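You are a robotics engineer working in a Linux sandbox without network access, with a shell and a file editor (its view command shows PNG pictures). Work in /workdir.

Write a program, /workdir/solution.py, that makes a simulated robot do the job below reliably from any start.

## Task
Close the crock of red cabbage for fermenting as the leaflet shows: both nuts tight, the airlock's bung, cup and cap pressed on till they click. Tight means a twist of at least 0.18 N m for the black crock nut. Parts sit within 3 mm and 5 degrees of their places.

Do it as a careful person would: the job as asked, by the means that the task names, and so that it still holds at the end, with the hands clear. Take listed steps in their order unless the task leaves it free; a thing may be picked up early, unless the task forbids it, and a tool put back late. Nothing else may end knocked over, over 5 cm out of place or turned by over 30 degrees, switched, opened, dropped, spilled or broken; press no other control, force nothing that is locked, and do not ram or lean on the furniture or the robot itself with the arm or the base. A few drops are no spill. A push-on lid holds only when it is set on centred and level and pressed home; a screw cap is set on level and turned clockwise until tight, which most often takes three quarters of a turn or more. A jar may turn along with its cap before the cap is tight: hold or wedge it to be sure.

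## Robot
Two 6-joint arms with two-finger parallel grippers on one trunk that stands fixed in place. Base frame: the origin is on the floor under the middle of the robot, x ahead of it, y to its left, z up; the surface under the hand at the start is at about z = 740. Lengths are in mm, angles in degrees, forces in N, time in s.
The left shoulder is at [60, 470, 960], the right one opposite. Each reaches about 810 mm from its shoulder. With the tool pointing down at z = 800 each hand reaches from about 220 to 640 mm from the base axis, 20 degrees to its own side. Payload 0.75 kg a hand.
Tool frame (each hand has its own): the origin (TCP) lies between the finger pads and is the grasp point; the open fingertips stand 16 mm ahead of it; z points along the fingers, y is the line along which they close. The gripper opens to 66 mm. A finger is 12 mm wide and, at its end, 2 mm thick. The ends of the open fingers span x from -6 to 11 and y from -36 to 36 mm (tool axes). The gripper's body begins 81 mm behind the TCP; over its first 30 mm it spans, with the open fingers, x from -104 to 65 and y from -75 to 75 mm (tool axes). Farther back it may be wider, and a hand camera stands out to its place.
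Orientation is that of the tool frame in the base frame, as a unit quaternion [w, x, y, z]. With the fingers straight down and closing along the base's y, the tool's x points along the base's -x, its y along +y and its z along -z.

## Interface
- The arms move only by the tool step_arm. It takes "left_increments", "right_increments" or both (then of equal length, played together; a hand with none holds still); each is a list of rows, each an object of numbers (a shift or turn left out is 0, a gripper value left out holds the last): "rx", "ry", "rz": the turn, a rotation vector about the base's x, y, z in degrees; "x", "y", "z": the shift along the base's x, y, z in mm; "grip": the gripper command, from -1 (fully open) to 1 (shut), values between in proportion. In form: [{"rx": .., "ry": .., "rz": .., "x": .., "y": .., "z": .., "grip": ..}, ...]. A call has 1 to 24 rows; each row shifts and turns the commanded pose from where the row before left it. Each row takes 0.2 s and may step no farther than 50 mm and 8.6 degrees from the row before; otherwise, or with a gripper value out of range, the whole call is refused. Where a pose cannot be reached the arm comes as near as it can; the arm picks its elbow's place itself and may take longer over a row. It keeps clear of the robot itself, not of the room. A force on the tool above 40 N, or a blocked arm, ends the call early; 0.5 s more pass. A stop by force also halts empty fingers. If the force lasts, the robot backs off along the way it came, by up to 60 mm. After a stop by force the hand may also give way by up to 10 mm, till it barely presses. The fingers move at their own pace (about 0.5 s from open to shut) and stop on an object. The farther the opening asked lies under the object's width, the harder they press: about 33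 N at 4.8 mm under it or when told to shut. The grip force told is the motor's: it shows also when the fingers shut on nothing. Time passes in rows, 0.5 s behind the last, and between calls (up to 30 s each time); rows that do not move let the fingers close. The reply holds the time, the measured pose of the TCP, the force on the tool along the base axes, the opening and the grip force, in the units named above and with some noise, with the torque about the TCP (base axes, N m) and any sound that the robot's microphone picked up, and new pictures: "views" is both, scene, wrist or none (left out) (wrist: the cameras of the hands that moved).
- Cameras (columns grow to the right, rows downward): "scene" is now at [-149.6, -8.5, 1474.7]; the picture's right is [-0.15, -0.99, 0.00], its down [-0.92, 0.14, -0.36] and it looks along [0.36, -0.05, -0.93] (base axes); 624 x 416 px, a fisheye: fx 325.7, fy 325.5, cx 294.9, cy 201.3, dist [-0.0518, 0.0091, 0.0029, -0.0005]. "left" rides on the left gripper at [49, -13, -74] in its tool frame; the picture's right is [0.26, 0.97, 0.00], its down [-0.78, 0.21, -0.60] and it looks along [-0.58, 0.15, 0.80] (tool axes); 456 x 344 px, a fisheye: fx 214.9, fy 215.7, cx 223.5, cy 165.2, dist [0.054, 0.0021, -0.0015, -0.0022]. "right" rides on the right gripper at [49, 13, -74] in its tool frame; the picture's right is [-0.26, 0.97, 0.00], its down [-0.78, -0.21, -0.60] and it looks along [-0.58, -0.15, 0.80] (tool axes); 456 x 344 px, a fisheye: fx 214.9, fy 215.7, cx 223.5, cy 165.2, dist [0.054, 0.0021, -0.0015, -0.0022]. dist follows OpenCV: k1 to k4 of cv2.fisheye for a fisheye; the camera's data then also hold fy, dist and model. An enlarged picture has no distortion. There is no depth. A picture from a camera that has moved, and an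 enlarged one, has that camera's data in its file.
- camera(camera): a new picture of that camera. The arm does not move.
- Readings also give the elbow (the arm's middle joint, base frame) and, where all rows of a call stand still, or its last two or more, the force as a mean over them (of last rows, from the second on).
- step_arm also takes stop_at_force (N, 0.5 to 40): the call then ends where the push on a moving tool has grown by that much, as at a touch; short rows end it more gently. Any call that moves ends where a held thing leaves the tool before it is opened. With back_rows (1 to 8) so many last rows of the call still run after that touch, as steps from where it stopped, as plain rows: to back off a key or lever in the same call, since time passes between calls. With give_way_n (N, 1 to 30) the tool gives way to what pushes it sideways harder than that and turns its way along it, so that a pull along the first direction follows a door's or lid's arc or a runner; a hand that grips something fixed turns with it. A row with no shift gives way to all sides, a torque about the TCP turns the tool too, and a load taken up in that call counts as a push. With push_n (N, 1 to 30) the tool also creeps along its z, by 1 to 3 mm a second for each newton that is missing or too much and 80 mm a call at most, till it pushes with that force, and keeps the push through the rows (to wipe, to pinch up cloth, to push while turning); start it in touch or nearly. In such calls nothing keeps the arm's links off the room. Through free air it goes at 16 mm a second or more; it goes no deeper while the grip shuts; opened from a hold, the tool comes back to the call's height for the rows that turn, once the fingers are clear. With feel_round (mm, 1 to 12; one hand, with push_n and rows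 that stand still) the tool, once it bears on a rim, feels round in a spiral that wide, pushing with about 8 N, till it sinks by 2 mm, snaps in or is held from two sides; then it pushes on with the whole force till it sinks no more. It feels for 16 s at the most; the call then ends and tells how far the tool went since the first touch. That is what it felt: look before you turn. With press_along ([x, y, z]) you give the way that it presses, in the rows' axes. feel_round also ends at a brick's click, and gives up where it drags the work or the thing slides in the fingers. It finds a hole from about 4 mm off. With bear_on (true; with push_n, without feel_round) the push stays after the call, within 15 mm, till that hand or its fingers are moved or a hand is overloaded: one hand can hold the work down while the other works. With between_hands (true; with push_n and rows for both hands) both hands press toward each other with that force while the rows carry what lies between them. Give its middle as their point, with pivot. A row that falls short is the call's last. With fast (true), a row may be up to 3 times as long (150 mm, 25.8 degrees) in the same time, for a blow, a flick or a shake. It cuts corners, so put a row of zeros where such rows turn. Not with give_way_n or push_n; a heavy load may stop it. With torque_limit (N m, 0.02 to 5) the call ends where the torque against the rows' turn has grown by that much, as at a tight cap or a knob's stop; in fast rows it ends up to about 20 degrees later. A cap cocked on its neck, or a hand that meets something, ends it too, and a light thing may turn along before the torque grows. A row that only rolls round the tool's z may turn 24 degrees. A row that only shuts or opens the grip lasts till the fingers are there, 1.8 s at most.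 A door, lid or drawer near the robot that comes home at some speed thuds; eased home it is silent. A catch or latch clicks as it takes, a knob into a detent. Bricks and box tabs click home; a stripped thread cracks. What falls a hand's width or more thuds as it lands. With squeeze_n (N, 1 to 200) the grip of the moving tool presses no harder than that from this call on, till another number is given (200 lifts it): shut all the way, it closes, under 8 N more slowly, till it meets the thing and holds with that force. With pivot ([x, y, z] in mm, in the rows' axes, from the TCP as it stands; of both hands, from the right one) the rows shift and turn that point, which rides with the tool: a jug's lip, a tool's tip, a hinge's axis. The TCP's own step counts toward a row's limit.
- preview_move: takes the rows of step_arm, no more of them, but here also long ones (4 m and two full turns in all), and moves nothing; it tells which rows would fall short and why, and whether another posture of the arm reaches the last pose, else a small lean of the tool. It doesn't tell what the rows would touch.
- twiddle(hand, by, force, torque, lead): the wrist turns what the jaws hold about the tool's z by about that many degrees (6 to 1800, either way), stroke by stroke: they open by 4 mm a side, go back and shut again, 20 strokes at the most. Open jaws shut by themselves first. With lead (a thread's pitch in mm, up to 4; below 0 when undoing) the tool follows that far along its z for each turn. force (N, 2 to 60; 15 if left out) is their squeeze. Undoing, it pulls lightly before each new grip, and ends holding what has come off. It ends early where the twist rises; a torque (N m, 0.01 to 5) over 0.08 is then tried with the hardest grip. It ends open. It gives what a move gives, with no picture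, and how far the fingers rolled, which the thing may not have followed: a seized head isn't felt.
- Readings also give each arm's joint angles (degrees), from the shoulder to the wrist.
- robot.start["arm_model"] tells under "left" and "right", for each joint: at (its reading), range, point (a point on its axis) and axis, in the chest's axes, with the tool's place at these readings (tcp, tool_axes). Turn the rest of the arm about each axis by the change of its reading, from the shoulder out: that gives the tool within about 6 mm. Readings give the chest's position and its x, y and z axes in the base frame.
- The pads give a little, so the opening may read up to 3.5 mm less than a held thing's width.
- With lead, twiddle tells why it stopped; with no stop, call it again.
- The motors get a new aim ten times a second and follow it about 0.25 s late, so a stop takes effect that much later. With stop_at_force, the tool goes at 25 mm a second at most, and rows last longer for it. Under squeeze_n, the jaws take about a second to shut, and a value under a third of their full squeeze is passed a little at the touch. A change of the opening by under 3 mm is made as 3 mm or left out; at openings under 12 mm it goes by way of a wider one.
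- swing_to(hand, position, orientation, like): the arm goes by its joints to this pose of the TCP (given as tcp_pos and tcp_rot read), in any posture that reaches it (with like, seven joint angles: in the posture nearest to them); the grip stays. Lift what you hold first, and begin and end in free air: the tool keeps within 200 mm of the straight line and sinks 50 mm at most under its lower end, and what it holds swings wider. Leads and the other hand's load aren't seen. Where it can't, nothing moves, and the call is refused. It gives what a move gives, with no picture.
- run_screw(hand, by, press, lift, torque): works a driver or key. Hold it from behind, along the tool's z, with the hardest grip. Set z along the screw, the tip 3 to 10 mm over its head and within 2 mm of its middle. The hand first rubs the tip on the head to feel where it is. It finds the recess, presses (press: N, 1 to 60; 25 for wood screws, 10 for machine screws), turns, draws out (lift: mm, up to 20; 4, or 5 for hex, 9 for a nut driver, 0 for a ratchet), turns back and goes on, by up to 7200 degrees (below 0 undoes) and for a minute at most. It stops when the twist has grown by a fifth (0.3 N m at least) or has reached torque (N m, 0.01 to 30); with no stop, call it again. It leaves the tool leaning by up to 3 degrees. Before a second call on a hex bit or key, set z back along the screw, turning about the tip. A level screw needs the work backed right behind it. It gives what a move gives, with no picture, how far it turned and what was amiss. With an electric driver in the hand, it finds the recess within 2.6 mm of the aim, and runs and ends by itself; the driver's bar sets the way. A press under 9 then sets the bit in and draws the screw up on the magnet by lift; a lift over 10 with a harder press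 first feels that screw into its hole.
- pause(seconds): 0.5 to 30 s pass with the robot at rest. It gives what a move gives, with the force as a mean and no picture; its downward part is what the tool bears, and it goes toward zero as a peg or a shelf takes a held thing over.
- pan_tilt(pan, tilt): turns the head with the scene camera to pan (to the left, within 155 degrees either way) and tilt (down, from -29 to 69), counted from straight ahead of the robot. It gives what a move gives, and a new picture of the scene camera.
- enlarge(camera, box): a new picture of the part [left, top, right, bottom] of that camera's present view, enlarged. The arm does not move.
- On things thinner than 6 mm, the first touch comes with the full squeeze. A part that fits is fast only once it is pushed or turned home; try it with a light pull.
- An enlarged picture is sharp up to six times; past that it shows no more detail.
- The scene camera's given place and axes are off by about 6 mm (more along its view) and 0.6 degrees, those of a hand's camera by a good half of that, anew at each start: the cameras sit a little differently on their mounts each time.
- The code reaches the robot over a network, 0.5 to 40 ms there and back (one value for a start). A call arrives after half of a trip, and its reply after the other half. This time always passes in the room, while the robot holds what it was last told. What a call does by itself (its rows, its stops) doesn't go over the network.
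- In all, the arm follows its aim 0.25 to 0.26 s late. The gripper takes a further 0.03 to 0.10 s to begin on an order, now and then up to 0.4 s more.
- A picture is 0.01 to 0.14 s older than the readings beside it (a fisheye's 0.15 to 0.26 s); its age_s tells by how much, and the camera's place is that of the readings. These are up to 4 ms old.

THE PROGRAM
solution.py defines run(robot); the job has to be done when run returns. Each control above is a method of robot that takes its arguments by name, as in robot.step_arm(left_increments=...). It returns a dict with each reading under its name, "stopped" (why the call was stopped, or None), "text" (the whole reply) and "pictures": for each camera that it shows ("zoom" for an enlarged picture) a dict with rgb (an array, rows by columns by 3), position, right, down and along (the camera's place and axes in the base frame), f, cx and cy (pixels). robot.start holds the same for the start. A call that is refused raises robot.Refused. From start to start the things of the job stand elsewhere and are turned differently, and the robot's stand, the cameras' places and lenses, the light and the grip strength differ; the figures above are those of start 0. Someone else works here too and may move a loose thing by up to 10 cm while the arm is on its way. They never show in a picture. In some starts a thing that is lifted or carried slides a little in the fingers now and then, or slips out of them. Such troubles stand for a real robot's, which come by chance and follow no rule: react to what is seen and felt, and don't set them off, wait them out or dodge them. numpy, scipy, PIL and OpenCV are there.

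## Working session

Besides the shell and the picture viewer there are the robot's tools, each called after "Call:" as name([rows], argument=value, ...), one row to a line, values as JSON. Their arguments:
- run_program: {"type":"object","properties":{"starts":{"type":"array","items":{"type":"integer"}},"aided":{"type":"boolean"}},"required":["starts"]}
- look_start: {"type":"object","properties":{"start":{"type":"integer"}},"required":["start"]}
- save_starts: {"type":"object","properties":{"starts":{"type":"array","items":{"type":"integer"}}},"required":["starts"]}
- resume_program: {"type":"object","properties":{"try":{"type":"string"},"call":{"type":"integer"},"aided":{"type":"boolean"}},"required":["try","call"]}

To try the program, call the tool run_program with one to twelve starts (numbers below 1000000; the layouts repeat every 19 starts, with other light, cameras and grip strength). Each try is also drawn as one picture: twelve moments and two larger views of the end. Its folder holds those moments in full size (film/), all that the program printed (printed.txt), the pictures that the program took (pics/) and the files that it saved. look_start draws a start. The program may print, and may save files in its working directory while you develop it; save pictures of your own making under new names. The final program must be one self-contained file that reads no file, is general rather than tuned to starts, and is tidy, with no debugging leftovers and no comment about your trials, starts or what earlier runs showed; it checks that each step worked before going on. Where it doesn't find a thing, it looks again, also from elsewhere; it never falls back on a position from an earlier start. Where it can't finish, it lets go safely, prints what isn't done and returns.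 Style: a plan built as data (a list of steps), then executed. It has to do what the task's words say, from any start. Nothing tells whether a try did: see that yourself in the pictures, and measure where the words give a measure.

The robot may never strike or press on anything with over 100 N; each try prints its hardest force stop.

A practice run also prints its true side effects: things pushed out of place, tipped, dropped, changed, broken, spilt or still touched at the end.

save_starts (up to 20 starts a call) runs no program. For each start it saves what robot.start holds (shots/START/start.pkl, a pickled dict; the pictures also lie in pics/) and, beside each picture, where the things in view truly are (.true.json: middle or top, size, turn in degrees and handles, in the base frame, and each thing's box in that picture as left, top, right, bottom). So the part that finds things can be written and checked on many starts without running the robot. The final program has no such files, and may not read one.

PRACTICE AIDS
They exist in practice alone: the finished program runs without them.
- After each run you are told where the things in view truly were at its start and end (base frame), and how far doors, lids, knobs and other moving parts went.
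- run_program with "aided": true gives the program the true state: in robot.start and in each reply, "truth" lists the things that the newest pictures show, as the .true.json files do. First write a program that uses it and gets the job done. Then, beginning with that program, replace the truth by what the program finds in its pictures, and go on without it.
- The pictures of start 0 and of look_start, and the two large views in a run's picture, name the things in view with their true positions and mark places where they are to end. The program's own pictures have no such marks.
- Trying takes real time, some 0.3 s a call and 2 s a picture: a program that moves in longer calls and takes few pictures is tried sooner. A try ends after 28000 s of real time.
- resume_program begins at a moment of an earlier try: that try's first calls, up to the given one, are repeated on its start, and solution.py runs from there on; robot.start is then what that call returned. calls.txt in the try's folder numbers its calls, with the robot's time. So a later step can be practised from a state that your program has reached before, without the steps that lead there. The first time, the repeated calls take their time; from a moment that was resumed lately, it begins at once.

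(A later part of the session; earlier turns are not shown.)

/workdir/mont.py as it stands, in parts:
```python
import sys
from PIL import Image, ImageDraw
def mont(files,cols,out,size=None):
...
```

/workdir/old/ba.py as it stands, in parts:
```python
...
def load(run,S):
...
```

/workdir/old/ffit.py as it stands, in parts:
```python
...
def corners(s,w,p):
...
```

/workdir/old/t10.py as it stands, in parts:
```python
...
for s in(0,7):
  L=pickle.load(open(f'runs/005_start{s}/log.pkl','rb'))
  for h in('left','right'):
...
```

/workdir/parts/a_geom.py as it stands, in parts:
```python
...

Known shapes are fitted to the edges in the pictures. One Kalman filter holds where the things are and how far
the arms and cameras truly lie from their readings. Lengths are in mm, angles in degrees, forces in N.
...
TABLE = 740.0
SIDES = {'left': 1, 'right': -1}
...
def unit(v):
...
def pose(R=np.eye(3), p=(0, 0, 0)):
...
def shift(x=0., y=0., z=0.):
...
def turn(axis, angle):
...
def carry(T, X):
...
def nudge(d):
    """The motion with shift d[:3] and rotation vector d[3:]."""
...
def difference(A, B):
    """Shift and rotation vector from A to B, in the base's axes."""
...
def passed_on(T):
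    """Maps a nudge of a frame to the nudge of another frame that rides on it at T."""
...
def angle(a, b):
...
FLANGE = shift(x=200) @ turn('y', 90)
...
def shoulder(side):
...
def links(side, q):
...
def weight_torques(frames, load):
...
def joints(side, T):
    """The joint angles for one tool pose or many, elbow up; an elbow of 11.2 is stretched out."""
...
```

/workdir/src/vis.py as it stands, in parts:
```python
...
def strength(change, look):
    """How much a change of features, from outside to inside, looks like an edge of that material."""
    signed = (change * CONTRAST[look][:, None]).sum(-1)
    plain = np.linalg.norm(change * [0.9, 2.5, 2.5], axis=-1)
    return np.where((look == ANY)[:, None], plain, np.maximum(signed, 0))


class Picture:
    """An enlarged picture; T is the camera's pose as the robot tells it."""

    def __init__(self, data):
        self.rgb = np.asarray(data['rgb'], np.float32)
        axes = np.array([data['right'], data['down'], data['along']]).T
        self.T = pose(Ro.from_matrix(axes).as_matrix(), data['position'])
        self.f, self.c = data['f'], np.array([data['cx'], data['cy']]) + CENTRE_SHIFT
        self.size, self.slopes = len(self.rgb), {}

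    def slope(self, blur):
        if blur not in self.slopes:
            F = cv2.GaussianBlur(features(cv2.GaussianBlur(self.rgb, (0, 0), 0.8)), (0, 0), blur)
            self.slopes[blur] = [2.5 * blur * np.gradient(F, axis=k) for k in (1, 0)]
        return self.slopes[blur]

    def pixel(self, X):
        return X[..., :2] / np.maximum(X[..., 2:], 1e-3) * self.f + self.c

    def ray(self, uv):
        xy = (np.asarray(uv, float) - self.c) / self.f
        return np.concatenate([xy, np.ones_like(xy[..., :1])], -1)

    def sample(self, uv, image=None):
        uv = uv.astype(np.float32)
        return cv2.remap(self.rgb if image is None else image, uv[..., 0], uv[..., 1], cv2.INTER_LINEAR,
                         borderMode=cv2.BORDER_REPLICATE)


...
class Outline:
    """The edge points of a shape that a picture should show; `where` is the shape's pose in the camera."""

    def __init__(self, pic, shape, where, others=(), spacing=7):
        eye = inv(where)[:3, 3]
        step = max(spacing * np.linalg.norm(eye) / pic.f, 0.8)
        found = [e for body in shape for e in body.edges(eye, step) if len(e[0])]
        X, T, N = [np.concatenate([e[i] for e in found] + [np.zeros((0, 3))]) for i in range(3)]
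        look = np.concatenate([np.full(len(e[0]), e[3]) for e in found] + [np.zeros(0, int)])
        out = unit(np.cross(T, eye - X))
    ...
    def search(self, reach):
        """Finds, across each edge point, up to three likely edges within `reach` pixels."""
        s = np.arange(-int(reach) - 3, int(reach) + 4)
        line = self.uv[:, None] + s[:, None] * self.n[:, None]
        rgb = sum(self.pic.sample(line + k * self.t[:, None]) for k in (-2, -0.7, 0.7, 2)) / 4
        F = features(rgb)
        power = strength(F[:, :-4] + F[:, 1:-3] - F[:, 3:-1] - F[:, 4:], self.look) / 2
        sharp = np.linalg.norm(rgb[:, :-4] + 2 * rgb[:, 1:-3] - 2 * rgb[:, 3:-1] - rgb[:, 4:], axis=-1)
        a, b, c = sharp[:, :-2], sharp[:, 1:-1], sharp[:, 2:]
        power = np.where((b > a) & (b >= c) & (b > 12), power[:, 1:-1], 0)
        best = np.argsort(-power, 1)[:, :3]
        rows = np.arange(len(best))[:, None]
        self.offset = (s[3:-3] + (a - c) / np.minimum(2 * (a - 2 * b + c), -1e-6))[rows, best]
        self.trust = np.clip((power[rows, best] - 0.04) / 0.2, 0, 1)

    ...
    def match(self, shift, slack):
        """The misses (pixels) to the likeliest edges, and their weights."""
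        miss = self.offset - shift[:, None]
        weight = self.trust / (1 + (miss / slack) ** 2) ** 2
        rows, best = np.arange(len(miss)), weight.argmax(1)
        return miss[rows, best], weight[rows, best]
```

View /workdir/tmp/a.png

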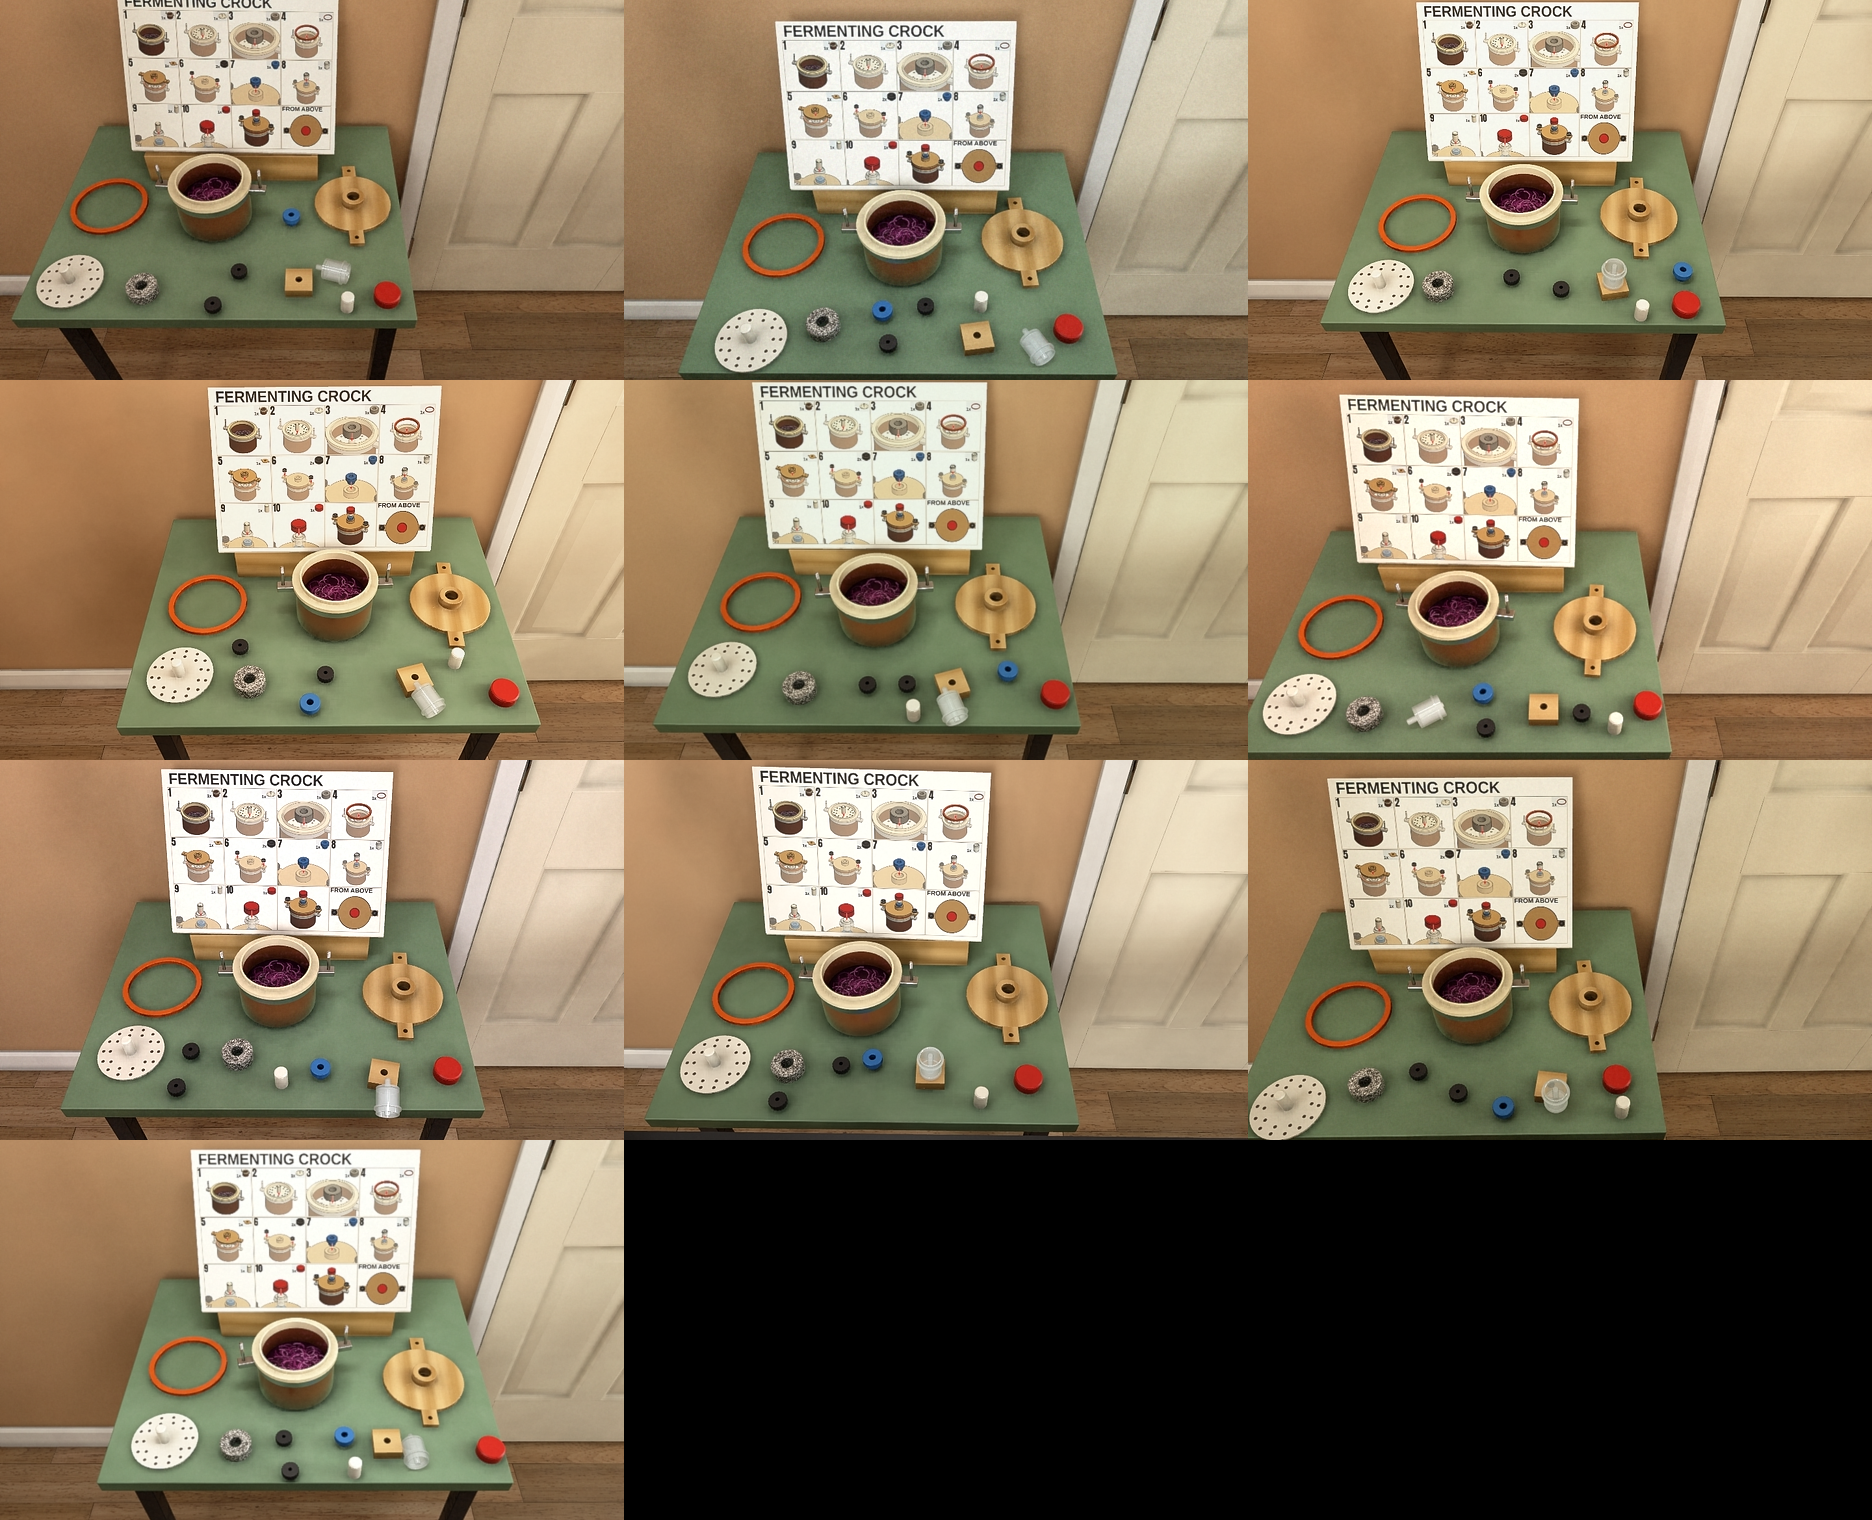

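```bash
cd /workdir && python3 - <<'EOF'
import pickle,json
L=pickle.load(open('runs/010_start22/log.pkl','rb'))
print([t for t in L[2]['truth'] if 'leaf' in t['name']])
print({k:v for k,v in L[0]['pictures']['left'].items() if k!='rgb'})
EOF
cat > parts/b_shapes.py <<'EOF'
# ---------------------------------------------------------------- Shapes

# How a material stands out from what lies behind it, in (log brightness, red - green, blue - green).
ANY, WHITE, BLACK, RED, BLUE, WOOD, STONE = range(7)
CONTRAST = np.array([[0, 0, 0], [1.2, 0, 2], [-1.3, 0, 0], [0, 2.5, 0], [0, -1.8, 2.2], [0.25, 4, -1.5], [0, 4, 4]])


def circle(count, phase=0.):
    a = np.linspace(0, 2 * np.pi, count, endpoint=False) + phase
    return np.c_[np.cos(a), np.sin(a), 0 * a]


def along(a, b, step):
    return np.linspace(a, b, int(np.ceil(norm(b - a) / step)) + 1)


class Lathe:
    """A turned body. The profile (r, z) runs outward, up and inward again; creases are corners seen face on."""

    def __init__(self, profile, look=None, creases=(), at=(0, 0), solid=True):
        self.v, self.at = np.array(profile, float), np.array([*at, 0.])
        self.look, self.creases, self.solid = look, creases, solid
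        self.d = np.diff(self.v, axis=0)
        self.n = unit(self.d)[:, ::-1] * [1, -1]

    def points(self, step):
        rings = np.concatenate([along(a, b, step)[1:] for a, b in zip(self.v, self.v[1:]) if norm(b - a) > 1.2])
        return np.concatenate([circle(int(6.3 * r / step) + 4, z) * r + [0, 0, z] for r, z in rings]) + self.at

    def edges(self, eye, step):
        """Yields the points, tangents, normals and looks of the edges that face the eye."""
        eye = eye - self.at
        for i in range(1, len(self.v) - 1):
            (r, z), n0, n1 = self.v[i], self.n[i - 1], self.n[i]
            out = circle(int(np.clip(6.3 * r / step, 20, 200)), i)
            X, T = out * r + [0, 0, z], out[:, [1, 0, 2]] * [-1, 1, 0]
            N0, N1 = out * n0[0] + [0, 0, n0[1]], out * n1[0] + [0, 0, n1[1]]
            seen0, seen1 = (N0 * (eye - X)).sum(1) > 0, (N1 * (eye - X)).sum(1) > 0
            if n0[0] * n1[1] - n0[1] * n1[0] > 0:
                k = seen0 != seen1
                yield X[k] + self.at, T[k], (N0 + N1)[k], self.look if n0[0] + n1[0] > 0 else ANY
            if i in self.creases:
                k = seen0 & seen1
                yield X[k] + self.at, T[k], (N0 + N1)[k], ANY
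        for (r, z), d, n in zip(self.v, self.d, self.n):
            if n[0] < 0.7 or d[1] < 2.5:
                continue
            grazing = (r - n[1] * (eye[2] - z) / n[0]) / max(np.hypot(*eye[:2]), 1e-6)
            if abs(grazing) < 0.98:
                count = max(1, int(d[1] / step))
                t = (np.arange(count)[:, None] + 0.5) / count
                for a in np.arctan2(eye[1], eye[0]) + np.arccos(grazing) * np.array([1, -1]):
                    out = np.array([np.cos(a), np.sin(a), 0])
                    T = out * d[0] + [0, 0, d[1]]
                    yield (out * r + [0, 0, z] + t * T + self.at, unit(T) + 0 * t,
                           out * n[0] + [0, 0, n[1]] + 0 * t, self.look)

    def hides(self, X, eye):
        hit = np.zeros(len(X), bool)
        if not self.solid:
            return hit
        D, far, X = unit(eye - X), norm(eye - X, axis=1)[:, None], X - self.at
        dd, xd, xx = [(a[:, :2] * b[:, :2]).sum(1)[:, None] for a, b in ((D, D), (X, D), (X, X))]
        rise = np.where(self.d[:, 1] == 0, 1e-4, self.d[:, 1])
        r0, r1 = self.v[:-1, 0] + self.d[:, 0] / rise * (X[:, 2:] - self.v[:-1, 1]), self.d[:, 0] / rise * D[:, 2:]
        a, b, c = dd - r1 * r1 + 1e-12, xd - r0 * r1, xx - r0 * r0
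        square = b * b - a * c
        for sign in (1, -1):
            t = (-b + sign * np.sqrt(np.maximum(square, 0))) / a
            share = (X[:, 2:] + t * D[:, 2:] - self.v[:-1, 1]) / rise
            hit |= ((square > 0) & (t > 0.5) & (t < far) & (share > 0) & (share < 1)).any(1)
        return hit


class Block:
    """A convex body, given by its corners. Its edges count only beyond a radius."""
    solid = True

    def __init__(self, corners, look=None, beyond=0):
        self.v, self.look, self.beyond = np.array(corners, float), look, beyond
        hull = ConvexHull(self.v)
        self.planes = np.unique(hull.equations.round(6), axis=0)
        self.sides = []
        for f, near in enumerate(hull.neighbors):
            for g in near[near > f]:
                n0, n1 = hull.equations[f, :3], hull.equations[g, :3]
                if n0 @ n1 < 0.99999:
                    i, j = set(hull.simplices[f]) & set(hull.simplices[g])
                    self.sides.append((self.v[i], self.v[j], n0, n1))

    def points(self, step):
        return np.concatenate([along(a, b, step) for a, b, _, _ in self.sides])

    def distance(self, X):
        return (X @ self.planes[:, :3].T + self.planes[:, 3]).max(-1)

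    def edges(self, eye, step):
        for a, b, n0, n1 in self.sides:
            count = int(norm(b - a) / step)
            if count and (n0 @ (eye - a) > 0) != (n1 @ (eye - a) > 0):
                X = a + (np.arange(count)[:, None] + 0.5) / count * (b - a)
                X = X[norm(X[:, :2], axis=1) >= self.beyond]
                yield X, unit(b - a) + 0 * X, n0 + n1 + 0 * X, self.look

    def hides(self, X, eye):
        gap, rate = X @ self.planes[:, :3].T + self.planes[:, 3], unit(eye - X) @ self.planes[:, :3].T
        t = -gap / np.where(np.abs(rate) < 1e-9, 1e-9, rate)
        enter, leave = np.where(rate < 0, t, 0).max(1), np.where(rate >= 0, t, 1e9).min(1)
        return (leave > enter + 0.05) & (leave > 0.5) & (enter < norm(eye - X, axis=1))


def box(x, y, z, look=None, beyond=0):
    return Block(list(product(x, y, z)), look, beyond)


def ring(inner, outer, height, chamfer):
    return [(inner, 0), (outer - chamfer, 0), (outer, chamfer), (outer, height - chamfer),
            (outer - chamfer, height), (inner, height), (inner, 0), (inner + 0.1, 0)]


def fingers(width):
    """Both fingers at this opening, in the tool's frame: tip, shank and foot of each."""
    def section(z, sign):
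        t = (16 - z) / 61
        return list(product((-1.85 - 21.8 * t, 8.1 + 11.9 * t),
                            sign * (width / 2 + np.array([6 * t, 1.7 + 27.3 * t])), [z]))
    return [body for sign in (1, -1) for body in (
        Block(section(16, sign) + section(-16, sign), BLACK), Block(section(-15, sign) + section(-47, sign)),
        box((-24, 30), sign * (width / 2 + np.array([5, 30])), (-84, -46)))]


HAND_BODY = [box((-26, 32), (-76, 76), (-114, -81)), box((-105, -55), (-23, 23), (-140, -90)),
             box((-60, 25), (-25, 25), (-145, -110)), box((30, 63), (-25, 25), (-92, -62)),
             box((-24, 24), (-30, 30), (-230, -140))]
FOREARM = box((0, 300), (-32, 32), (-28, 28))
ROBOT_DECK = box((-300, 205), (-640, 640), (TABLE, 836))

# mark: colour against the table's (log red, green, blue), inner and outer radius and height of a telling patch.
# grip: width, height and distance from the axis of the place to take it by. period: the turn that changes nothing.
# rests: the tilts at which it may lie.
Kind = namedtuple('Kind', 'shape mark grip mass period rests', defaults=(None, 0.01, 0, (0,)))
STUD = 95.2
KINDS = {
    'leaflet': Kind(
        [Block([(x, y + t, z) for x, (y, z), t in product((-210, 210), ((-66, 70), (66, 335)), (0, 2))], WHITE),
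         box((-165, 165), (-58, 50), (0, 68))],
        ((1.0, 0.8, 1.1), 0, 170, 200), period=360),
    'crock': Kind(
        [Lathe([(0, 0), (70, 0), (73, 3), (73, 92.5)]),
         Lathe([(72, 92.5), (77.9, 92.5), (78.1, 92.8), (78.1, 100.5), (77.9, 100.7), (64.7, 100.7), (64.7, 106.2),
                (64.2, 106.7), (61.1, 106.7), (61.05, 106.6), (61.05, 90), (61.05, 50), (0, 50)], WHITE, (10,)),
         *[box((s * 68, s * 106), (-8.5, 8.5), (76.8, 87.5), ANY, 79) for s in (1, -1)],
         *[Lathe([(3, 87.5), (3, 131.2), (1.8, 132.7), (0, 132.7)], ANY, at=(s * STUD, 0)) for s in (1, -1)]],
        ((0.8, 0.5, 0.6), 61, 78, 102), period=180),
    'lid': Kind(
        [Lathe([(12.2, 0), (76.55, 0), (78, 1.45), (78, 9.55), (76.55, 11), (22.9, 11)], WOOD),
         Lathe([(22.9, 11), (22.9, 27.25), (22.15, 28), (12.2, 28), (12.2, 0)], ANY, (3,)),
         *[box((s * 70, s * 110), (-13.9, 13.9), (0, 10), WOOD, 79) for s in (1, -1)],
         *[Lathe([(6, 10.05), (3.9, 10.05), (3.9, 0)], ANY, (1,), (s * STUD, 0), False) for s in (1, -1)]],
        ((0.7, 0.25, 0), 0, 78, 10), (46, 21, 0), 0.15, 180),
    'press': Kind(
        [Lathe(ring(0, 58, 5.07, 0.5)[:6], WHITE), Lathe([(8.9, 5.07), (8.9, 40), (6.9, 42), (0, 42)], ANY)],
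        ((0.8, 0.55, 0.8), 0, 58, 5), (18, 26, 0), 0.06),
    'gasket': Kind([Lathe(ring(67, 76.9, 8.6, 0.5), RED)], ((0.7, -0.5, -1), 66, 78, 6), (10, 6.5, 72), 0.04,
                   rests=(0,)),
    'weight': Kind([Lathe(ring(10.7, 27, 24, 1.8)[:7], STONE)], ((0.1, -0.15, 0.1), 0, 30, 16), (54, 13, 0), 0.12,
                   rests=(0, 90)),
    'cap': Kind([Lathe([(0, 0), (23, 0), (23, 19), (21, 21), (0, 21)], RED)], ((0.6, -1.3, -1), 0, 25, 14),
                (46, 11, 0), rests=(0, 90)),
    'bung': Kind(
        [Lathe([(5.3, 0), (10.05, 0), (10.4, 0.35), (10.4, 13.1), (16.6, 13.1), (17, 13.5), (17, 23.6), (16.6, 24),
                (5.3, 24), (5.3, 0)], BLUE, (8,))],
        ((-0.7, -0.1, 0.7), 0, 18, 18), (34, 19, 0), rests=(0, 64, 180)),
    'nut': Kind(
        [Lathe([(2.9, 0), (8.7, 0), (8.7, 5.9), (13.7, 5.9), (14.7, 6.9), (14.7, 17), (13.7, 18), (2.9, 18),
                (2.9, 0)], BLACK, (7,))],
        ((-1, -1.2, -1), 0, 16, 13), (29.5, 12, 0), rests=(0, 90, 180)),
    'float': Kind([Lathe([(0, 0), (11, 0), (11, 35.5), (8.5, 38), (0, 38)], WHITE)], ((0.8, 0.55, 0.8), 0, 15, 20),
                  (22, 30, 0), rests=(0, 90)),
    'holder': Kind([box((-24, 24), (-24, 24), (0, 21), WOOD),
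                    Lathe([(8, 21.05), (5.8, 21.05), (5.8, 5)], ANY, (1,), solid=False)],
                   ((0.7, 0.25, 0), 0, 28, 14), period=90),
    'cup': Kind(
        [Lathe([(0, 0), (4, 0), (5, 1), (5, 16), (18.9, 16), (18.9, 52.4), (22, 52.4), (22, 54.4), (18.7, 54.4),
                (18.7, 62), (17, 62), (17, 19), (0, 19)], WHITE)],
        ((0.5, 0.35, 0.65), 0, 25, 28), (38, 36, 0), rests=(0, 88, 180)),
}


EOF
cat > parts/c_vision.py <<'EOF'
# ---------------------------------------------------------------- Fitting shapes to pictures

def features(rgb):
    total = rgb.sum(-1) + 30
    return np.stack([np.log(total), (rgb[..., 0] - rgb[..., 1]) / total, (rgb[..., 2] - rgb[..., 1]) / total], -1)


def strength(change, look):
    """How much a change of features, from outside to inside, looks like an edge of that material."""
    signed = (change * CONTRAST[look][:, None]).sum(-1)
    return np.where((look == ANY)[:, None], norm(change * [0.9, 2.5, 2.5], axis=-1), np.maximum(signed, 0))


def camera_pose(data):
    axes = np.array([data['right'], data['down'], data['along']]).T
    return pose(Rotation.from_matrix(axes).as_matrix(), data['position'])


def fisheye_pixel(lens, X):
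    off = np.arctan2(norm(X[:, :2], axis=1), X[:, 2])[:, None]
    bent = off * (1 + lens['dist'][0] * off ** 2 + lens['dist'][1] * off ** 4)
    return unit(X[:, :2]) * bent * lens['f'] + [lens['cx'], lens['cy']]


class Picture:
    """An enlarged picture; T is the camera's pose as the robot tells it."""

    def __init__(self, data):
        self.rgb, self.T = np.asarray(data['rgb'], np.float32), camera_pose(data)
        self.f, self.c = data['f'], np.array([data['cx'], data['cy']]) - 0.5
        self.size, self.slopes = np.array(self.rgb.shape[1::-1]), {}

    def slope(self, blur):
        if blur not in self.slopes:
            F = cv2.GaussianBlur(features(cv2.GaussianBlur(self.rgb, (0, 0), 0.8)), (0, 0), blur)
            self.slopes[blur] = [2.5 * blur * np.gradient(F, axis=k) for k in (1, 0)]
        return self.slopes[blur]

    def pixel(self, X):
        return X[..., :2] / np.maximum(X[..., 2:], 1e-3) * self.f + self.c

    def shows(self, uv):
        return ((uv > 3) & (uv < self.size - 4)).all(-1)

    def sample(self, uv, image=None):
        uv = np.clip(uv, -9, 9999).astype(np.float32)
        return cv2.remap(self.rgb if image is None else image, uv[..., 0], uv[..., 1], cv2.INTER_LINEAR,
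                         borderMode=cv2.BORDER_REPLICATE)


class Outline:
    """The edge points of a shape that a picture should show; `where` is the shape's pose in the camera."""

    def __init__(self, pic, shape, where, others):
        eye = inv(where)[:3, 3]
        step = np.clip(7 * norm(eye) / pic.f, 0.8, 12)
        found = [e for body in shape if body.look is not None for e in body.edges(eye, step)]
        X, T, N = [np.concatenate([e[i] for e in found] + [np.zeros((0, 3))]) for i in range(3)]
        look = np.concatenate([np.full(len(e[0]), e[3]) for e in found] + [np.zeros(0, int)])
        out = unit(np.cross(T, eye - X))
        out *= np.sign((out * N).sum(1, keepdims=True) + 1e-9)
        P = carry(where, X)
        keep = (P[:, 2] > 15) & pic.shows(pic.pixel(P))
        for body in shape:
            keep[keep] = ~body.hides((X + 0.12 * out)[keep], eye)
        for other, at in others:
            back = inv(at)
            for body in other:
                keep[keep] = ~body.hides(carry(back @ where, (X + 0.3 * out)[keep]), back[:3, 3])
        self.pic, self.X, self.look, self.uv = pic, X[keep], look[keep], pic.pixel(P[keep])
        self.t = unit(pic.pixel(carry(where, (X + 0.05 * T)[keep])) - self.uv)
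        self.n = self.t[:, ::-1] * [1, -1]
        self.n *= np.sign(((pic.pixel(carry(where, (X + 0.05 * out)[keep])) - self.uv) * self.n).sum(1, keepdims=True))

    def moved(self, where):
        """How far each point moves across its edge (pixels) when the shape stands at `where`."""
        return ((self.pic.pixel(carry(where, self.X)) - self.uv) * self.n).sum(1)

    def rates(self, where):
        return np.array([self.moved(where @ nudge(d)) - self.moved(where) for d in np.eye(6) * 0.01]).T / 0.01

    def score(self, where, nudges, blur):
        """For each of many nudges, how well the edge points would lie on edges."""
        k = np.linspace(0, len(self.X) - 1, min(110, len(self.X))).astype(int)
        R = where[:3, :3] @ Rotation.from_rotvec(nudges[:, 3:], degrees=True).as_matrix()
        uv = self.pic.pixel(self.X[k] @ R.swapaxes(1, 2) + carry(where, nudges[:, :3])[:, None]).swapaxes(0, 1)
        gx, gy = [self.pic.sample(uv, g) for g in self.pic.slope(blur)]
        power = strength(-gx * self.n[k, :1, None] - gy * self.n[k, 1:, None], self.look[k])
        return np.where(self.pic.shows(uv), power / (power + 0.3), 0.15).mean(0)

    def search(self, reach):
        """Finds, across each edge point, up to three likely edges within `reach` pixels."""
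        s = np.arange(-reach - 3, reach + 4)
        line = self.uv[:, None] + s[:, None] * self.n[:, None]
        rgb = sum(self.pic.sample(line + k * self.t[:, None]) for k in (-2, -0.7, 0.7, 2)) / 4
        F = features(rgb)
        power = strength(F[:, :-4] + F[:, 1:-3] - F[:, 3:-1] - F[:, 4:], self.look) / 2
        sharp = norm(rgb[:, :-4] + 2 * rgb[:, 1:-3] - 2 * rgb[:, 3:-1] - rgb[:, 4:], axis=-1)
        a, b, c = sharp[:, :-2], sharp[:, 1:-1], sharp[:, 2:]
        power = np.where((b > a) & (b >= c) & (b > 12), power[:, 1:-1], 0)
        best = np.argsort(-power, 1)[:, :3]
        rows = np.arange(len(best))[:, None]
        self.offset = (s[3:-3] + (a - c) / np.minimum(2 * (a - 2 * b + c), -1e-6))[rows, best]
        self.trust = np.clip((power[rows, best] - 0.04) / 0.2, 0, 1)

    def match(self, where, slack):
        """The misses (pixels) to the likeliest edges, and their weights."""
        miss = self.offset - self.moved(where)[:, None]
        weight = self.trust / (1 + (miss / slack) ** 2) ** 2
        rows, best = np.arange(len(miss)), weight.argmax(1)
        return miss[rows, best], weight[rows, best]


Fit = namedtuple('Fit', 'quality nudge info outline')
NO_FIT = Fit(0., np.zeros(6), np.zeros((6, 6)), None)
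FEWEST_POINTS = 14


def rough_fit(outline, where, S):
    """A random search, ever finer, for the nudge within the covariance S that puts the outline on edges."""
    A = outline.rates(where)
    spread = np.sqrt(((A @ S) * A).sum(1).max())
    size = np.ptp(outline.uv, axis=0).max()
    draw, root = np.random.default_rng(0), np.linalg.cholesky(S)
    seeds, scale, count = np.zeros((1, 6)), 1.3, int(np.clip(spread ** 2 * 8, 300, 3000))
    while spread * scale > 2:
        blur = float(np.clip(np.round(min(spread * scale / 3, size / 12)), 1.5, 7))
        tried = np.r_[seeds, np.repeat(seeds, count, 0) + draw.normal(size=(len(seeds) * count, 6)) * scale]
        score = outline.score(where, tried @ root.T, blur) - 0.002 * (tried ** 2).sum(1)
        seeds, scale, count = tried[np.argsort(-score)[:8]], scale * 0.4, 45
    return root @ seeds[0]


def fit_shape(pic, shape, where, S, others=()):
    """Fits a shape whose pose in the camera is `where`, with covariance S. The quality runs from 0 to 1."""
    outline = Outline(pic, shape, where, others)
    if len(outline.X) < FEWEST_POINTS:
        return NO_FIT
    y, prior = rough_fit(outline, where, S), inv(S)
    for reach, slacks in ((9, (5, 3.5, 2.5)), (5, (2.5, 1.8, 1.5, 1.5))):
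        outline = Outline(pic, shape, where @ nudge(y), others)
        if len(outline.X) < FEWEST_POINTS:
            return NO_FIT
        outline.search(reach)
        A = outline.rates(where @ nudge(y))
        for slack in slacks:
            miss, weight = outline.match(where @ nudge(y), slack)
            info = A.T @ (A * weight[:, None])
            y = y + np.linalg.solve(info + prior, A.T @ (weight * miss) - prior @ y)
    return Fit(weight.sum() / (len(weight) + 4), y, info, outline)


EOF
cat > parts/d_belief.py <<'EOF'
# ---------------------------------------------------------------- What is believed, and how surely

class Belief:
    """The joint covariance of all frames' errors. Each frame takes up its own corrections."""

    def __init__(self):
        self.P, self.frames = np.zeros((0, 0)), []

    def enter(self, frame, sigma):
        frame.belief, frame.index = self, len(self.P) + np.arange(len(sigma))
        self.P = np.pad(self.P, (0, len(sigma)))
        self.P[frame.index, frame.index] = np.square(sigma)
        self.frames.append(frame)

    def fade(self, index, kept, added):
        self.P[index] *= kept
        self.P[:, index] *= kept
        self.P[np.ix_(index, index)] += added

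    def correct(self, H, S, y, info):
        """Takes in that H x, of covariance S, is best put at y, given news of the weight `info`."""
        cross = self.P @ H.T
        step = cross @ np.linalg.solve(S, y)
        self.P -= cross @ info @ np.linalg.solve(np.eye(6) + S @ info, cross.T)
        self.P = (self.P + self.P.T) / 2
        for frame in self.frames:
            frame.absorb(step[frame.index])


class Frame:
    """A pose on a parent frame, or in the room."""

    def __init__(self, belief, local, sigma, parent=None):
        self.local, self.parent = local, parent
        belief.enter(self, sigma)

    @property
    def T(self):
        return self.local if self.parent is None else self.parent.T @ self.local

    def absorb(self, step):
        self.local = self.local @ nudge(step)

    def jacobian(self):
        J = np.zeros((6, len(self.belief.P)))
        J[:, self.index] = np.eye(6)
        return J if self.parent is None else J + passed_on(self.local) @ self.parent.jacobian()

    def seen_from(self, other):
        """This frame's pose in the other, and how that hangs on the errors."""
        if other is None:
            return self.T, self.jacobian()
        local = inv(other.T) @ self.T
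        return local, self.jacobian() - passed_on(local) @ other.jacobian()

    def attach(self, parent):
        self.local, J = self.seen_from(parent)
        self.parent, P = parent, self.belief.P
        P[self.index] = J @ P
        P[:, self.index] = P @ J.T

    def doubt(self, sigma):
        """The covariance, in this frame's axes, of shifts and turns with these spreads about the base's axes."""
        R = np.kron(np.eye(2), self.T[:3, :3])
        return R.T @ np.diag(np.square(sigma)) @ R

    def loosen(self, sigma):
        self.belief.fade(self.index, 1, self.doubt(sigma))

    def put(self, local, sigma, parent=None):
        self.local, self.parent = local, parent
        self.belief.fade(self.index, 0, self.doubt(sigma))


class HandFrame:
    """Where a hand truly is, given its readings."""
    SPREAD = np.r_[1, 1, 1, 3, 3, 4,                # the joints' offsets
                   0, 0.2, 0.3, 1, 1, 0,            # their sag, for each N m
                   [0.004] * 6,                     # the scale of their readings
                   1.5, 1.5, 1.5, 0.2, 0.2, 0.2,    # the place of the shoulder
                   0.8, 0.8, 0.8, 0.2, 0.2, 0.2]    # a rest that changes along the way
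    MIDDLE = np.array([0, 30, 70, 0, 60, 0])

    def __init__(self, belief, side, read):
        self.side, self.read, self.load, self.errors = side, read, 0., np.zeros(30)
        belief.enter(self, self.SPREAD)
        self.absorb(0)

    def chain(self, read):
        q = joints(self.side, read)
        terms = np.array([np.ones(6), weight_torques(links(self.side, q), self.load), q - self.MIDDLE])
        at = shift(*shoulder(self.side))
        base = at @ nudge(self.errors[18:24]) @ inv(at)
        return [base @ T for T in links(self.side, q + (terms * self.errors[:18].reshape(3, 6)).sum(0))], terms

    def true(self, read):
        return self.chain(read)[0][-1] @ FLANGE @ nudge(self.errors[24:])

    def reading_for(self, T):
        read = T @ inv(self.T) @ self.read
        for _ in range(3):
            read = read @ inv(self.true(read)) @ T
        return read

    def absorb(self, step):
        self.errors = self.errors + step
        self.T = self.true(self.read)

    def take_reading(self, read):
        d = difference(self.read, read)
        kept = np.exp(-(norm(d[:3]) + 3 * norm(d[3:])) / 200)
        self.belief.fade(self.index[24:], kept, np.diag((1 - kept ** 2) * self.SPREAD[24:] ** 2))
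        self.read = read
        self.absorb(np.r_[np.zeros(24), (kept - 1) * self.errors[24:]])

    def jacobian(self):
        frames, terms = self.chain(self.read)
        by_joint = np.kron(np.eye(2), self.T[:3, :3].T) @ rates(frames, self.T[:3, 3])
        J = np.zeros((6, len(self.belief.P)))
        J[:, self.index] = np.hstack([by_joint * t for t in terms]
                                     + [passed_on(shift(*-shoulder(self.side)) @ self.T), np.eye(6)])
        return J


class Thing(Frame):
    def __init__(self, belief, name, kind):
        super().__init__(belief, np.eye(4), np.zeros(6))
        self.name, self.kind, self.known = name, kind, False
        self.cloud = np.concatenate([body.points(6) for body in kind.shape if body.solid])
        self.middle = (self.cloud.min(0) + self.cloud.max(0)) / 2
        self.radius = norm(self.cloud - self.middle, axis=1).max()

    @property
    def centre(self):
        return carry(self.T, self.middle)

    @property
    def tilt(self):
        return angle(self.T[:3, 2], (0, 0, 1))

    def resting(self, xy, tilt=0, yaw=0):
        """Its pose on the table, with its middle over xy."""
        T = turn('z', yaw) @ turn('y', tilt) @ shift(*-self.middle)
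        low = min(carry(T, self.cloud)[:, 2].min(), carry(T, [0, 0, 0])[2])
        return shift(*xy[:2], TABLE - low) @ T


EOF
cat > parts/e_sight.py <<'EOF'
# ---------------------------------------------------------------- Looking

GOOD_FIT = 0.42


class Sight:
    """Keeps the belief up to date from the three cameras."""

    def __init__(self, robot):
        self.robot, self.belief, self.lenses = robot, Belief(), robot.start['pictures']
        self.hands, self.cameras, self.mounts, self.widths = {}, {}, {}, {}
        for side in SIDES:
            self.hands[side] = hand = HandFrame(self.belief, side, tool_pose(robot.start, side))
            self.mounts[side] = inv(hand.read) @ camera_pose(self.lenses[side])
            self.cameras[side] = Frame(self.belief, self.mounts[side], (2.5, 2.5, 4.5, 0.3, 0.3, 0.3), hand)
            self.widths[side] = robot.start[side + '_gripper_width']
        self.cameras['scene'] = Frame(self.belief, camera_pose(self.lenses['scene']), (4, 4, 8, 0.5, 0.5, 0.5))
        self.things = {name: Thing(self.belief, name, kind) for label, kind in KINDS.items()
                       for name in (('left nut', 'right nut') if label == 'nut' else (label,))}
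        self.table = None

    def known(self, *but):
        return [thing for thing in self.things.values() if thing.known and thing not in but]

    def picture(self, camera, X, margin=6):
        """An enlarged picture round the points X, or None if they are out of view."""
        lens, X = self.lenses[camera], carry(inv(self.cameras[camera].T), X)
        size = np.array(np.shape(lens['rgb'])[1::-1])
        X = X[X[:, 2] > 0.5 * norm(X, axis=1)]
        if not len(X):
            return None
        uv = fisheye_pixel(lens, X)
        half = np.maximum(np.ptp(uv, axis=0) / 2 + margin, size[0] / 11)
        middle = (uv.min(0) + uv.max(0)) / 2
        low, high = np.maximum(middle - half, 0), np.minimum(middle + half, size)
        if (high - low).min() < 30:
            return None
        pic = Picture(self.robot.enlarge(camera=camera, box=[int(v) for v in (*low, *high)])['pictures']['zoom'])
        if camera in SIDES:
            self.hands[camera].take_reading(pic.T @ inv(self.mounts[camera]))
        return pic

    def in_the_way(self, camera, thing, T):
        """The shapes, with their poses in the camera, that may hide the thing at T."""
        back = inv(self.cameras[camera].T)
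        bodies = [(other.kind.shape, back @ other.T, other.middle, other.radius) for other in self.known(thing)]
        for side, hand in self.hands.items():
            bodies.append((fingers(self.widths[side] - 0.5), back @ hand.T, (0, 0, -35), 90))
            if side != camera:
                bodies.append((HAND_BODY, back @ hand.T, (0, 0, -130), 130))
                bodies.append(([FOREARM], back @ hand.chain(hand.read)[0][2], (150, 0, 0), 160))
        at = carry(back @ T, thing.middle)

        def width(X, radius):
            return np.degrees(np.arcsin(radius / norm(X))) if norm(X) > radius else 180
        return [(shape, where) for shape, where, middle, radius in bodies for X in [carry(where, middle)]
                if angle(X, at) < width(X, radius) + width(at, thing.radius + 15)]

    def blur_of(self, where, size):
        """The covariance of what one picture gets wrong about a shape, however many edge points it has."""
        eye = inv(where)[:3, 3]
        S = np.diag([0.1 ** 2 + (norm(eye) / 3000) ** 2] * 3 + [0.1 ** 2 + (8 / size) ** 2] * 3)
        S[:3, :3] += np.outer(eye, eye) * (0.002 + 0.1 / size) ** 2
        return S

    def observe(self, pic, camera, thing, doubt=None):
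        """Fits the thing in the picture, and believes a good fit. With a doubt, it may have moved by that much."""
        where, H = thing.seen_from(self.cameras[camera])
        S = H @ self.belief.P @ H.T + self.blur_of(where, thing.radius)
        others = self.in_the_way(camera, thing, thing.T)
        fit = fit_shape(pic, thing.kind.shape, where, S, others)
        if doubt is not None and fit.quality < 0.8:
            wider = fit_shape(pic, thing.kind.shape, where, S + thing.doubt(doubt), others)
            if wider.quality > max(fit.quality + 0.08, GOOD_FIT):
                fit, S = wider, S + thing.doubt(doubt)
                thing.loosen(doubt)
        if fit.quality > GOOD_FIT:
            self.belief.correct(H, S, fit.nudge, fit.info)
        return fit

    def look(self, camera, *things, doubt=None, margin=6):
        """One picture of these things; tells of each whether it is where it is believed."""
        X = np.concatenate([carry(thing.T, thing.cloud[::5]) for thing in things])
        pic = self.picture(camera, X, margin)
        return [pic is not None and self.observe(pic, camera, thing, doubt).quality > GOOD_FIT for thing in things]

    def see_fingers(self, side):
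        """Learns from the fingertips how the hand's camera sits on its mount."""
        camera, width = self.cameras[side], self.widths[side]
        tips = carry(self.hands[side].T, list(product((-12, 18), (-width / 2 - 14, width / 2 + 14), (-8, 16))))
        pic, where = self.picture(side, tips), inv(camera.local)
        H = np.zeros((6, len(self.belief.P)))
        H[:, camera.index] = -passed_on(where)
        S = H @ self.belief.P @ H.T + np.diag([0.15] * 6) ** 2
        fit = fit_shape(pic, fingers(width), where, S)
        if fit.quality > GOOD_FIT:
            self.belief.correct(H, S, fit.nudge, fit.info)
        return fit.quality > GOOD_FIT


def tool_pose(reply, side):
    return pose(Rotation.from_quat(np.roll(reply[side + '_tcp_rot'], -1)).as_matrix(), reply[side + '_tcp_pos'])


EOF
cat > dev.py <<'EOF'
import sys,pickle,glob,json,time
sys.path.insert(0,'/workdir')
exec(''.join(open(f).read() for f in sorted(glob.glob('/workdir/parts/*.py'))))
from mont import mont
np.set_printoptions(precision=2,suppress=True,linewidth=170)
def draw(pic,fits,up=1):
    im=cv2.resize(pic.rgb.astype(np.uint8),None,fx=up,fy=up,interpolation=cv2.INTER_CUBIC)
    for f,where in fits:
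        o=f.outline
        if o is None: continue
        w=o.match(where,1.5)[1]
        for p,k in zip((pic.pixel(carry(where,o.X))+.5)*up-.5,w): cv2.circle(im,(int(p[0]*16),int(p[1]*16)),16,(0,255,255) if k>.3 else (255,0,255),-1,cv2.LINE_AA,4)
    return im
def truth_things(W,truth):
    nuts=['left nut','right nut'];out={}
    for t in sorted(truth,key=lambda t:-t['centre'][1]):
        k=t['name'].split()[-1]
        if k=='nut': k=nuts.pop(0)
        if k in W.things: out[k]=t
    return out
EOF
cat > t1.py <<'EOF'
from dev import *
class Fake: pass
for s in(0,7):
    L=pickle.load(open(f'runs/005_start{s}/log.pkl','rb'));R=Fake();R.start=L[0]['r'];W=Sight(R)
    sc=[l for l in L if l['kind']=='scene'][0]['r'];W.cameras['scene'].local=camera_pose(sc['pictures']['scene'])
    TT=truth_things(W,sc['truth'])
    for k,t in TT.items():
        if t['tilt']>2 and k!='leaflet': continue
        th=W.things[k];th.known=True;th.put(shift(*t['centre'][:2],740 if k=='leaflet' else t['foot_top_z'][0])@turn('z',t['yaw']),(8,8,.2,.2,.2,4 if th.kind.period else .1))
    ims=[];Q={};t0=time.time();n=0
    for l in L:
        if l['kind']=='move':
            for h in SIDES: W.hands[h].take_reading(tool_pose(l['r'],h))
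        if l['kind']!='zoom': continue
        c=l['cam'];pic=Picture(l['r']['pictures']['zoom']);n+=1
        if c in SIDES: W.hands[c].take_reading(pic.T@inv(W.mounts[c]))
        T0=W.cameras[c].T;F=[]
        for th in sorted(W.known(),key=lambda t:-t.radius*(t.name!='leaflet')):
            if th.name=='leaflet' and c!='scene': continue
            f=W.observe(pic,c,th)
            if f.outline is not None: Q.setdefault(th.name,[]).append(f.quality);F.append((f,inv(W.cameras[c].T)@th.T))
        if c in SIDES and (n%36 in(13,14,15,16,17,18,19,20,30,0)): print(c,difference(T0,W.cameras[c].T),np.array([f.quality for f,_ in F]))
        ims.append(draw(pic,F))
    print('time',(time.time()-t0)/n)
    for k,t in TT.items():
        if W.things[k].known: print(k,W.things[k].centre-t['centre'],np.percentile(Q[k],[5,25,50,90]))
mont([ims[i] for i in(0,1,13,14,49,50)],3,'tmp/a.png',600)
EOF
python3 t1.py
```

```text
[]
{'position': array([ 220.5,   95.2, 1163.1]), 'right': array([-0.2563,  0.9665,  0.012 ]), 'down': array([0.7798, 0.1994, 0.5933]), 'along': array([ 0.5711,  0.1615, -0.8048]), 'f': 214.9, 'cx': 223.5, 'cy': 165.2, 'fy': 215.7, 'dist': array([ 0.054 ,  0.0021, -0.0015, -0.0022]), 'model': 'fisheye', 'age_s': 0.236}
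left [-2.36 -1.63  2.89 -3.7   1.07  5.64] [0.55 0.42 0.69 0.68 0.08]
left [-1.17 -1.43  0.84  0.07  0.03  0.03] [0.64 0.32 0.75 0.62 0.49 0.36 0.38 0.84 0.73 0.51]
left [ 1.96 -2.57 -0.    0.04  0.13 -0.11] [0.62 0.58 0.8  0.81 0.54 0.35 0.44 0.71 0.83 0.85]
left [ 3.03  1.34  0.74 -0.01 -0.55 -0.01] [0.59 0.82 0.81 0.59 0.81 0.75 0.78]
left [ 0.16  0.08 -0.08 -0.15 -0.14  0.02] [0.48 0.77 0.66 0.5  0.58 0.61]
left [ 0.33 -0.    0.24  0.13 -0.   -0.  ] [0.71 0.57 0.66 0.64 0.81 0.83 0.78]
left [ 0.61 -1.33 -0.25  0.02  0.01  0.12] [0.53 0.86 0.64 0.61 0.81]
left [ 1.54  0.58 -0.32  0.25 -0.12  0.02] [0.67 0.66 0.66 0.64]
left [-0.16 -0.12 -1.07  0.1   0.23  0.02] [0.55 0.47 0.78 0.57 0.47]
left [-0.22  0.38  0.03  0.06 -0.01  0.1 ] [0.45 0.81 0.7  0.65 0.41 0.74]
right [ 3.46 -6.17  2.61 -0.42 -0.11  0.75] [0.73 0.49 0.75 0.58 0.53 0.87 0.83 0.8 ]
right [ 1.63  0.47 -1.64 -0.33 -0.17 -0.22] [0.64 0.86 0.81]
right [-0.4  -0.32 -0.24 -0.13  0.02  0.18] [0.69 0.66 0.48 0.75 0.74]
right [-0.05  0.88 -0.01 -0.01  0.2   0.  ] [0.74 0.6  0.81 0.74 0.49 0.77 0.71 0.85 0.84]
right [ 0.8  -0.66  0.63  0.04  0.05  0.04] [0.75 0.62 0.74 0.74 0.85 0.67 0.46 0.8 ]
right [ 0.41 -0.66 -0.47  0.04 -0.11  0.05] [0.66 0.73 0.81 0.84 0.77]
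right [ 0.07 -0.09  0.24 -0.27 -0.02 -0.16] [0.67 0.69 0.77]
right [ 0.14  0.66  0.23  0.   -0.03  0.  ] [0.72 0.53 0.69 0.49 0.53 0.79 0.84 0.82]
right [-0.01  0.17 -0.24  0.    0.03  0.01] [0.68 0.73 0.75 0.75 0.52 0.75 0.75 0.78]
right [ 0.01 -0.46  0.22 -0.11 -0.03  0.06] [0.72 0.64 0.8  0.7  0.73 0.83]
time 0.10162222669238136
press [ 0.5 -1.   0.6] [0.53 0.63 0.7  0.81]
gasket [ 1.04 -1.15  0.37] [0.65 0.71 0.76 0.84]
weight [-0.23 -1.33 -0.12] [0.33 0.49 0.53 0.64]
left nut [ 0.25 -2.57 -0.39] [0.44 0.7  0.78 0.85]
crock [ 0.39 -2.18  0.39] [0.52 0.62 0.67 0.75]
right nut [-0.54 -2.17 -0.22] [0.42 0.62 0.76 0.84]
bung [-0.17 -2.4  -0.62] [0.66 0.72 0.77 0.84]
float [-0.47 -3.51  0.55] [0.37 0.44 0.77 0.85]
lid [ 1.16 -3.51 -0.11] [0.3  0.53 0.63 0.78]
cap [-0.61 -3.62  0.67] [0.33 0.38 0.78 0.84]
left [-5.25  5.94  3.01 -1.72  1.39  2.74] [0.29 0.69 0.69 0.81 0.68]
left [-0.29 -0.82 -1.19  0.53 -0.05  0.31] [0.67 0.51 0.78 0.64 0.33 0.57 0.37 0.46 0.85 0.8  0.81]
left [-0.21 -0.93  0.2  -0.51 -0.12 -0.23] [0.69 0.62 0.83 0.74 0.5  0.58 0.65 0.5  0.68 0.62 0.78]
left [ 1.72 -2.45  0.74 -0.34 -0.74 -0.08] [0.66 0.81 0.7  0.64 0.83 0.79 0.81 0.72]
left [ 1.51 -0.94  0.93  0.14 -0.41 -0.33] [0.49 0.68 0.67 0.09 0.48 0.69 0.78 0.73]
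left [-1.11  0.53  0.02  0.2   0.03 -0.02] [0.71 0.43 0.77 0.41 0.73 0.78 0.83 0.86]
left [ 0.41 -0.47 -0.23 -0.01  0.08 -0.01] [0.61 0.83 0.62 0.64 0.74 0.64 0.84]
left [ 0.82  0.16 -0.71  0.12 -0.03  0.07] [0.76 0.71 0.69 0.39 0.84]
left [-0.12  0.24 -1.11 -0.04  0.23 -0.11] [0.62 0.59 0.79 0.69 0.55 0.7  0.74]
left [-0.79  1.17  0.18 -0.19 -0.07 -0.06] [0.46 0.82 0.66 0.63 0.66 0.83 0.73]
right [ 6.58 -3.17 -1.03 -0.2   0.42  1.76] [0.79 0.65 0.81 0.43 0.55 0.66 0.83 0.84 0.86]
right [-0.55  1.35 -0.52 -0.58 -0.04 -0.26] [0.72 0.92 0.53 0.74 0.43]
right [ 1.1  -0.17  0.42  0.16 -0.02  0.11] [0.69 0.71 0.62 0.88 0.69 0.78]
right [ 0.16  1.1  -0.71  0.15  0.14  0.08] [0.75 0.71 0.85 0.74 0.55 0.56 0.83 0.84 0.91]
right [ 1.06 -0.34  1.02 -0.    0.11  0.22] [0.78 0.76 0.71 0.62 0.51 0.76 0.73 0.82 0.66]
right [-0.29 -1.22 -0.02  0.   -0.09  0.03] [0.78 0.79 0.52 0.74]
right [ 0.46 -0.89 -0.33 -0.07  0.12  0.09] [0.74 0.77 0.54 0.83]
right [-0.11 -0.06  0.44 -0.    0.06 -0.1 ] [0.76 0.74 0.8  0.56 0.52 0.64 0.85 0.83 0.86 0.89]
right [ 0.3  -0.1  -0.41  0.09  0.05  0.06] [0.8  0.83 0.76 0.74 0.62 0.59 0.64 0.8  0.82 0.86 0.75]
right [-0.64 -0.4  -0.37 -0.08 -0.   -0.08] [0.79 0.72 0.85 0.55 0.59 0.82]
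time 0.11185189088185628
press [-1.08  1.57  0.74] [0.58 0.66 0.71 0.8 ]
gasket [-0.92  1.32  0.26] [0.66 0.72 0.78 0.85]
left nut [-1.94  0.58 -0.19] [0.5  0.63 0.76 0.86]
right nut [-0.78  0.7  -0.46] [0.41 0.7  0.77 0.86]
weight [-0.97  0.57 -0.02] [0.44 0.53 0.57 0.68]
crock [0.28 0.29 0.4 ] [0.5  0.67 0.72 0.81]
bung [-0.62 -0.09 -0.57] [0.44 0.74 0.8  0.84]
float [-0.49 -0.37  0.96] [0.46 0.61 0.78 0.85]
cup [-0.56 -0.85 -0.85] [0.26 0.38 0.5  0.61]
lid [ 1.19 -1.1  -0.16] [0.39 0.62 0.74 0.83]
cap [ 0.28 -2.02  0.99] [0.38 0.63 0.77 0.84]
```

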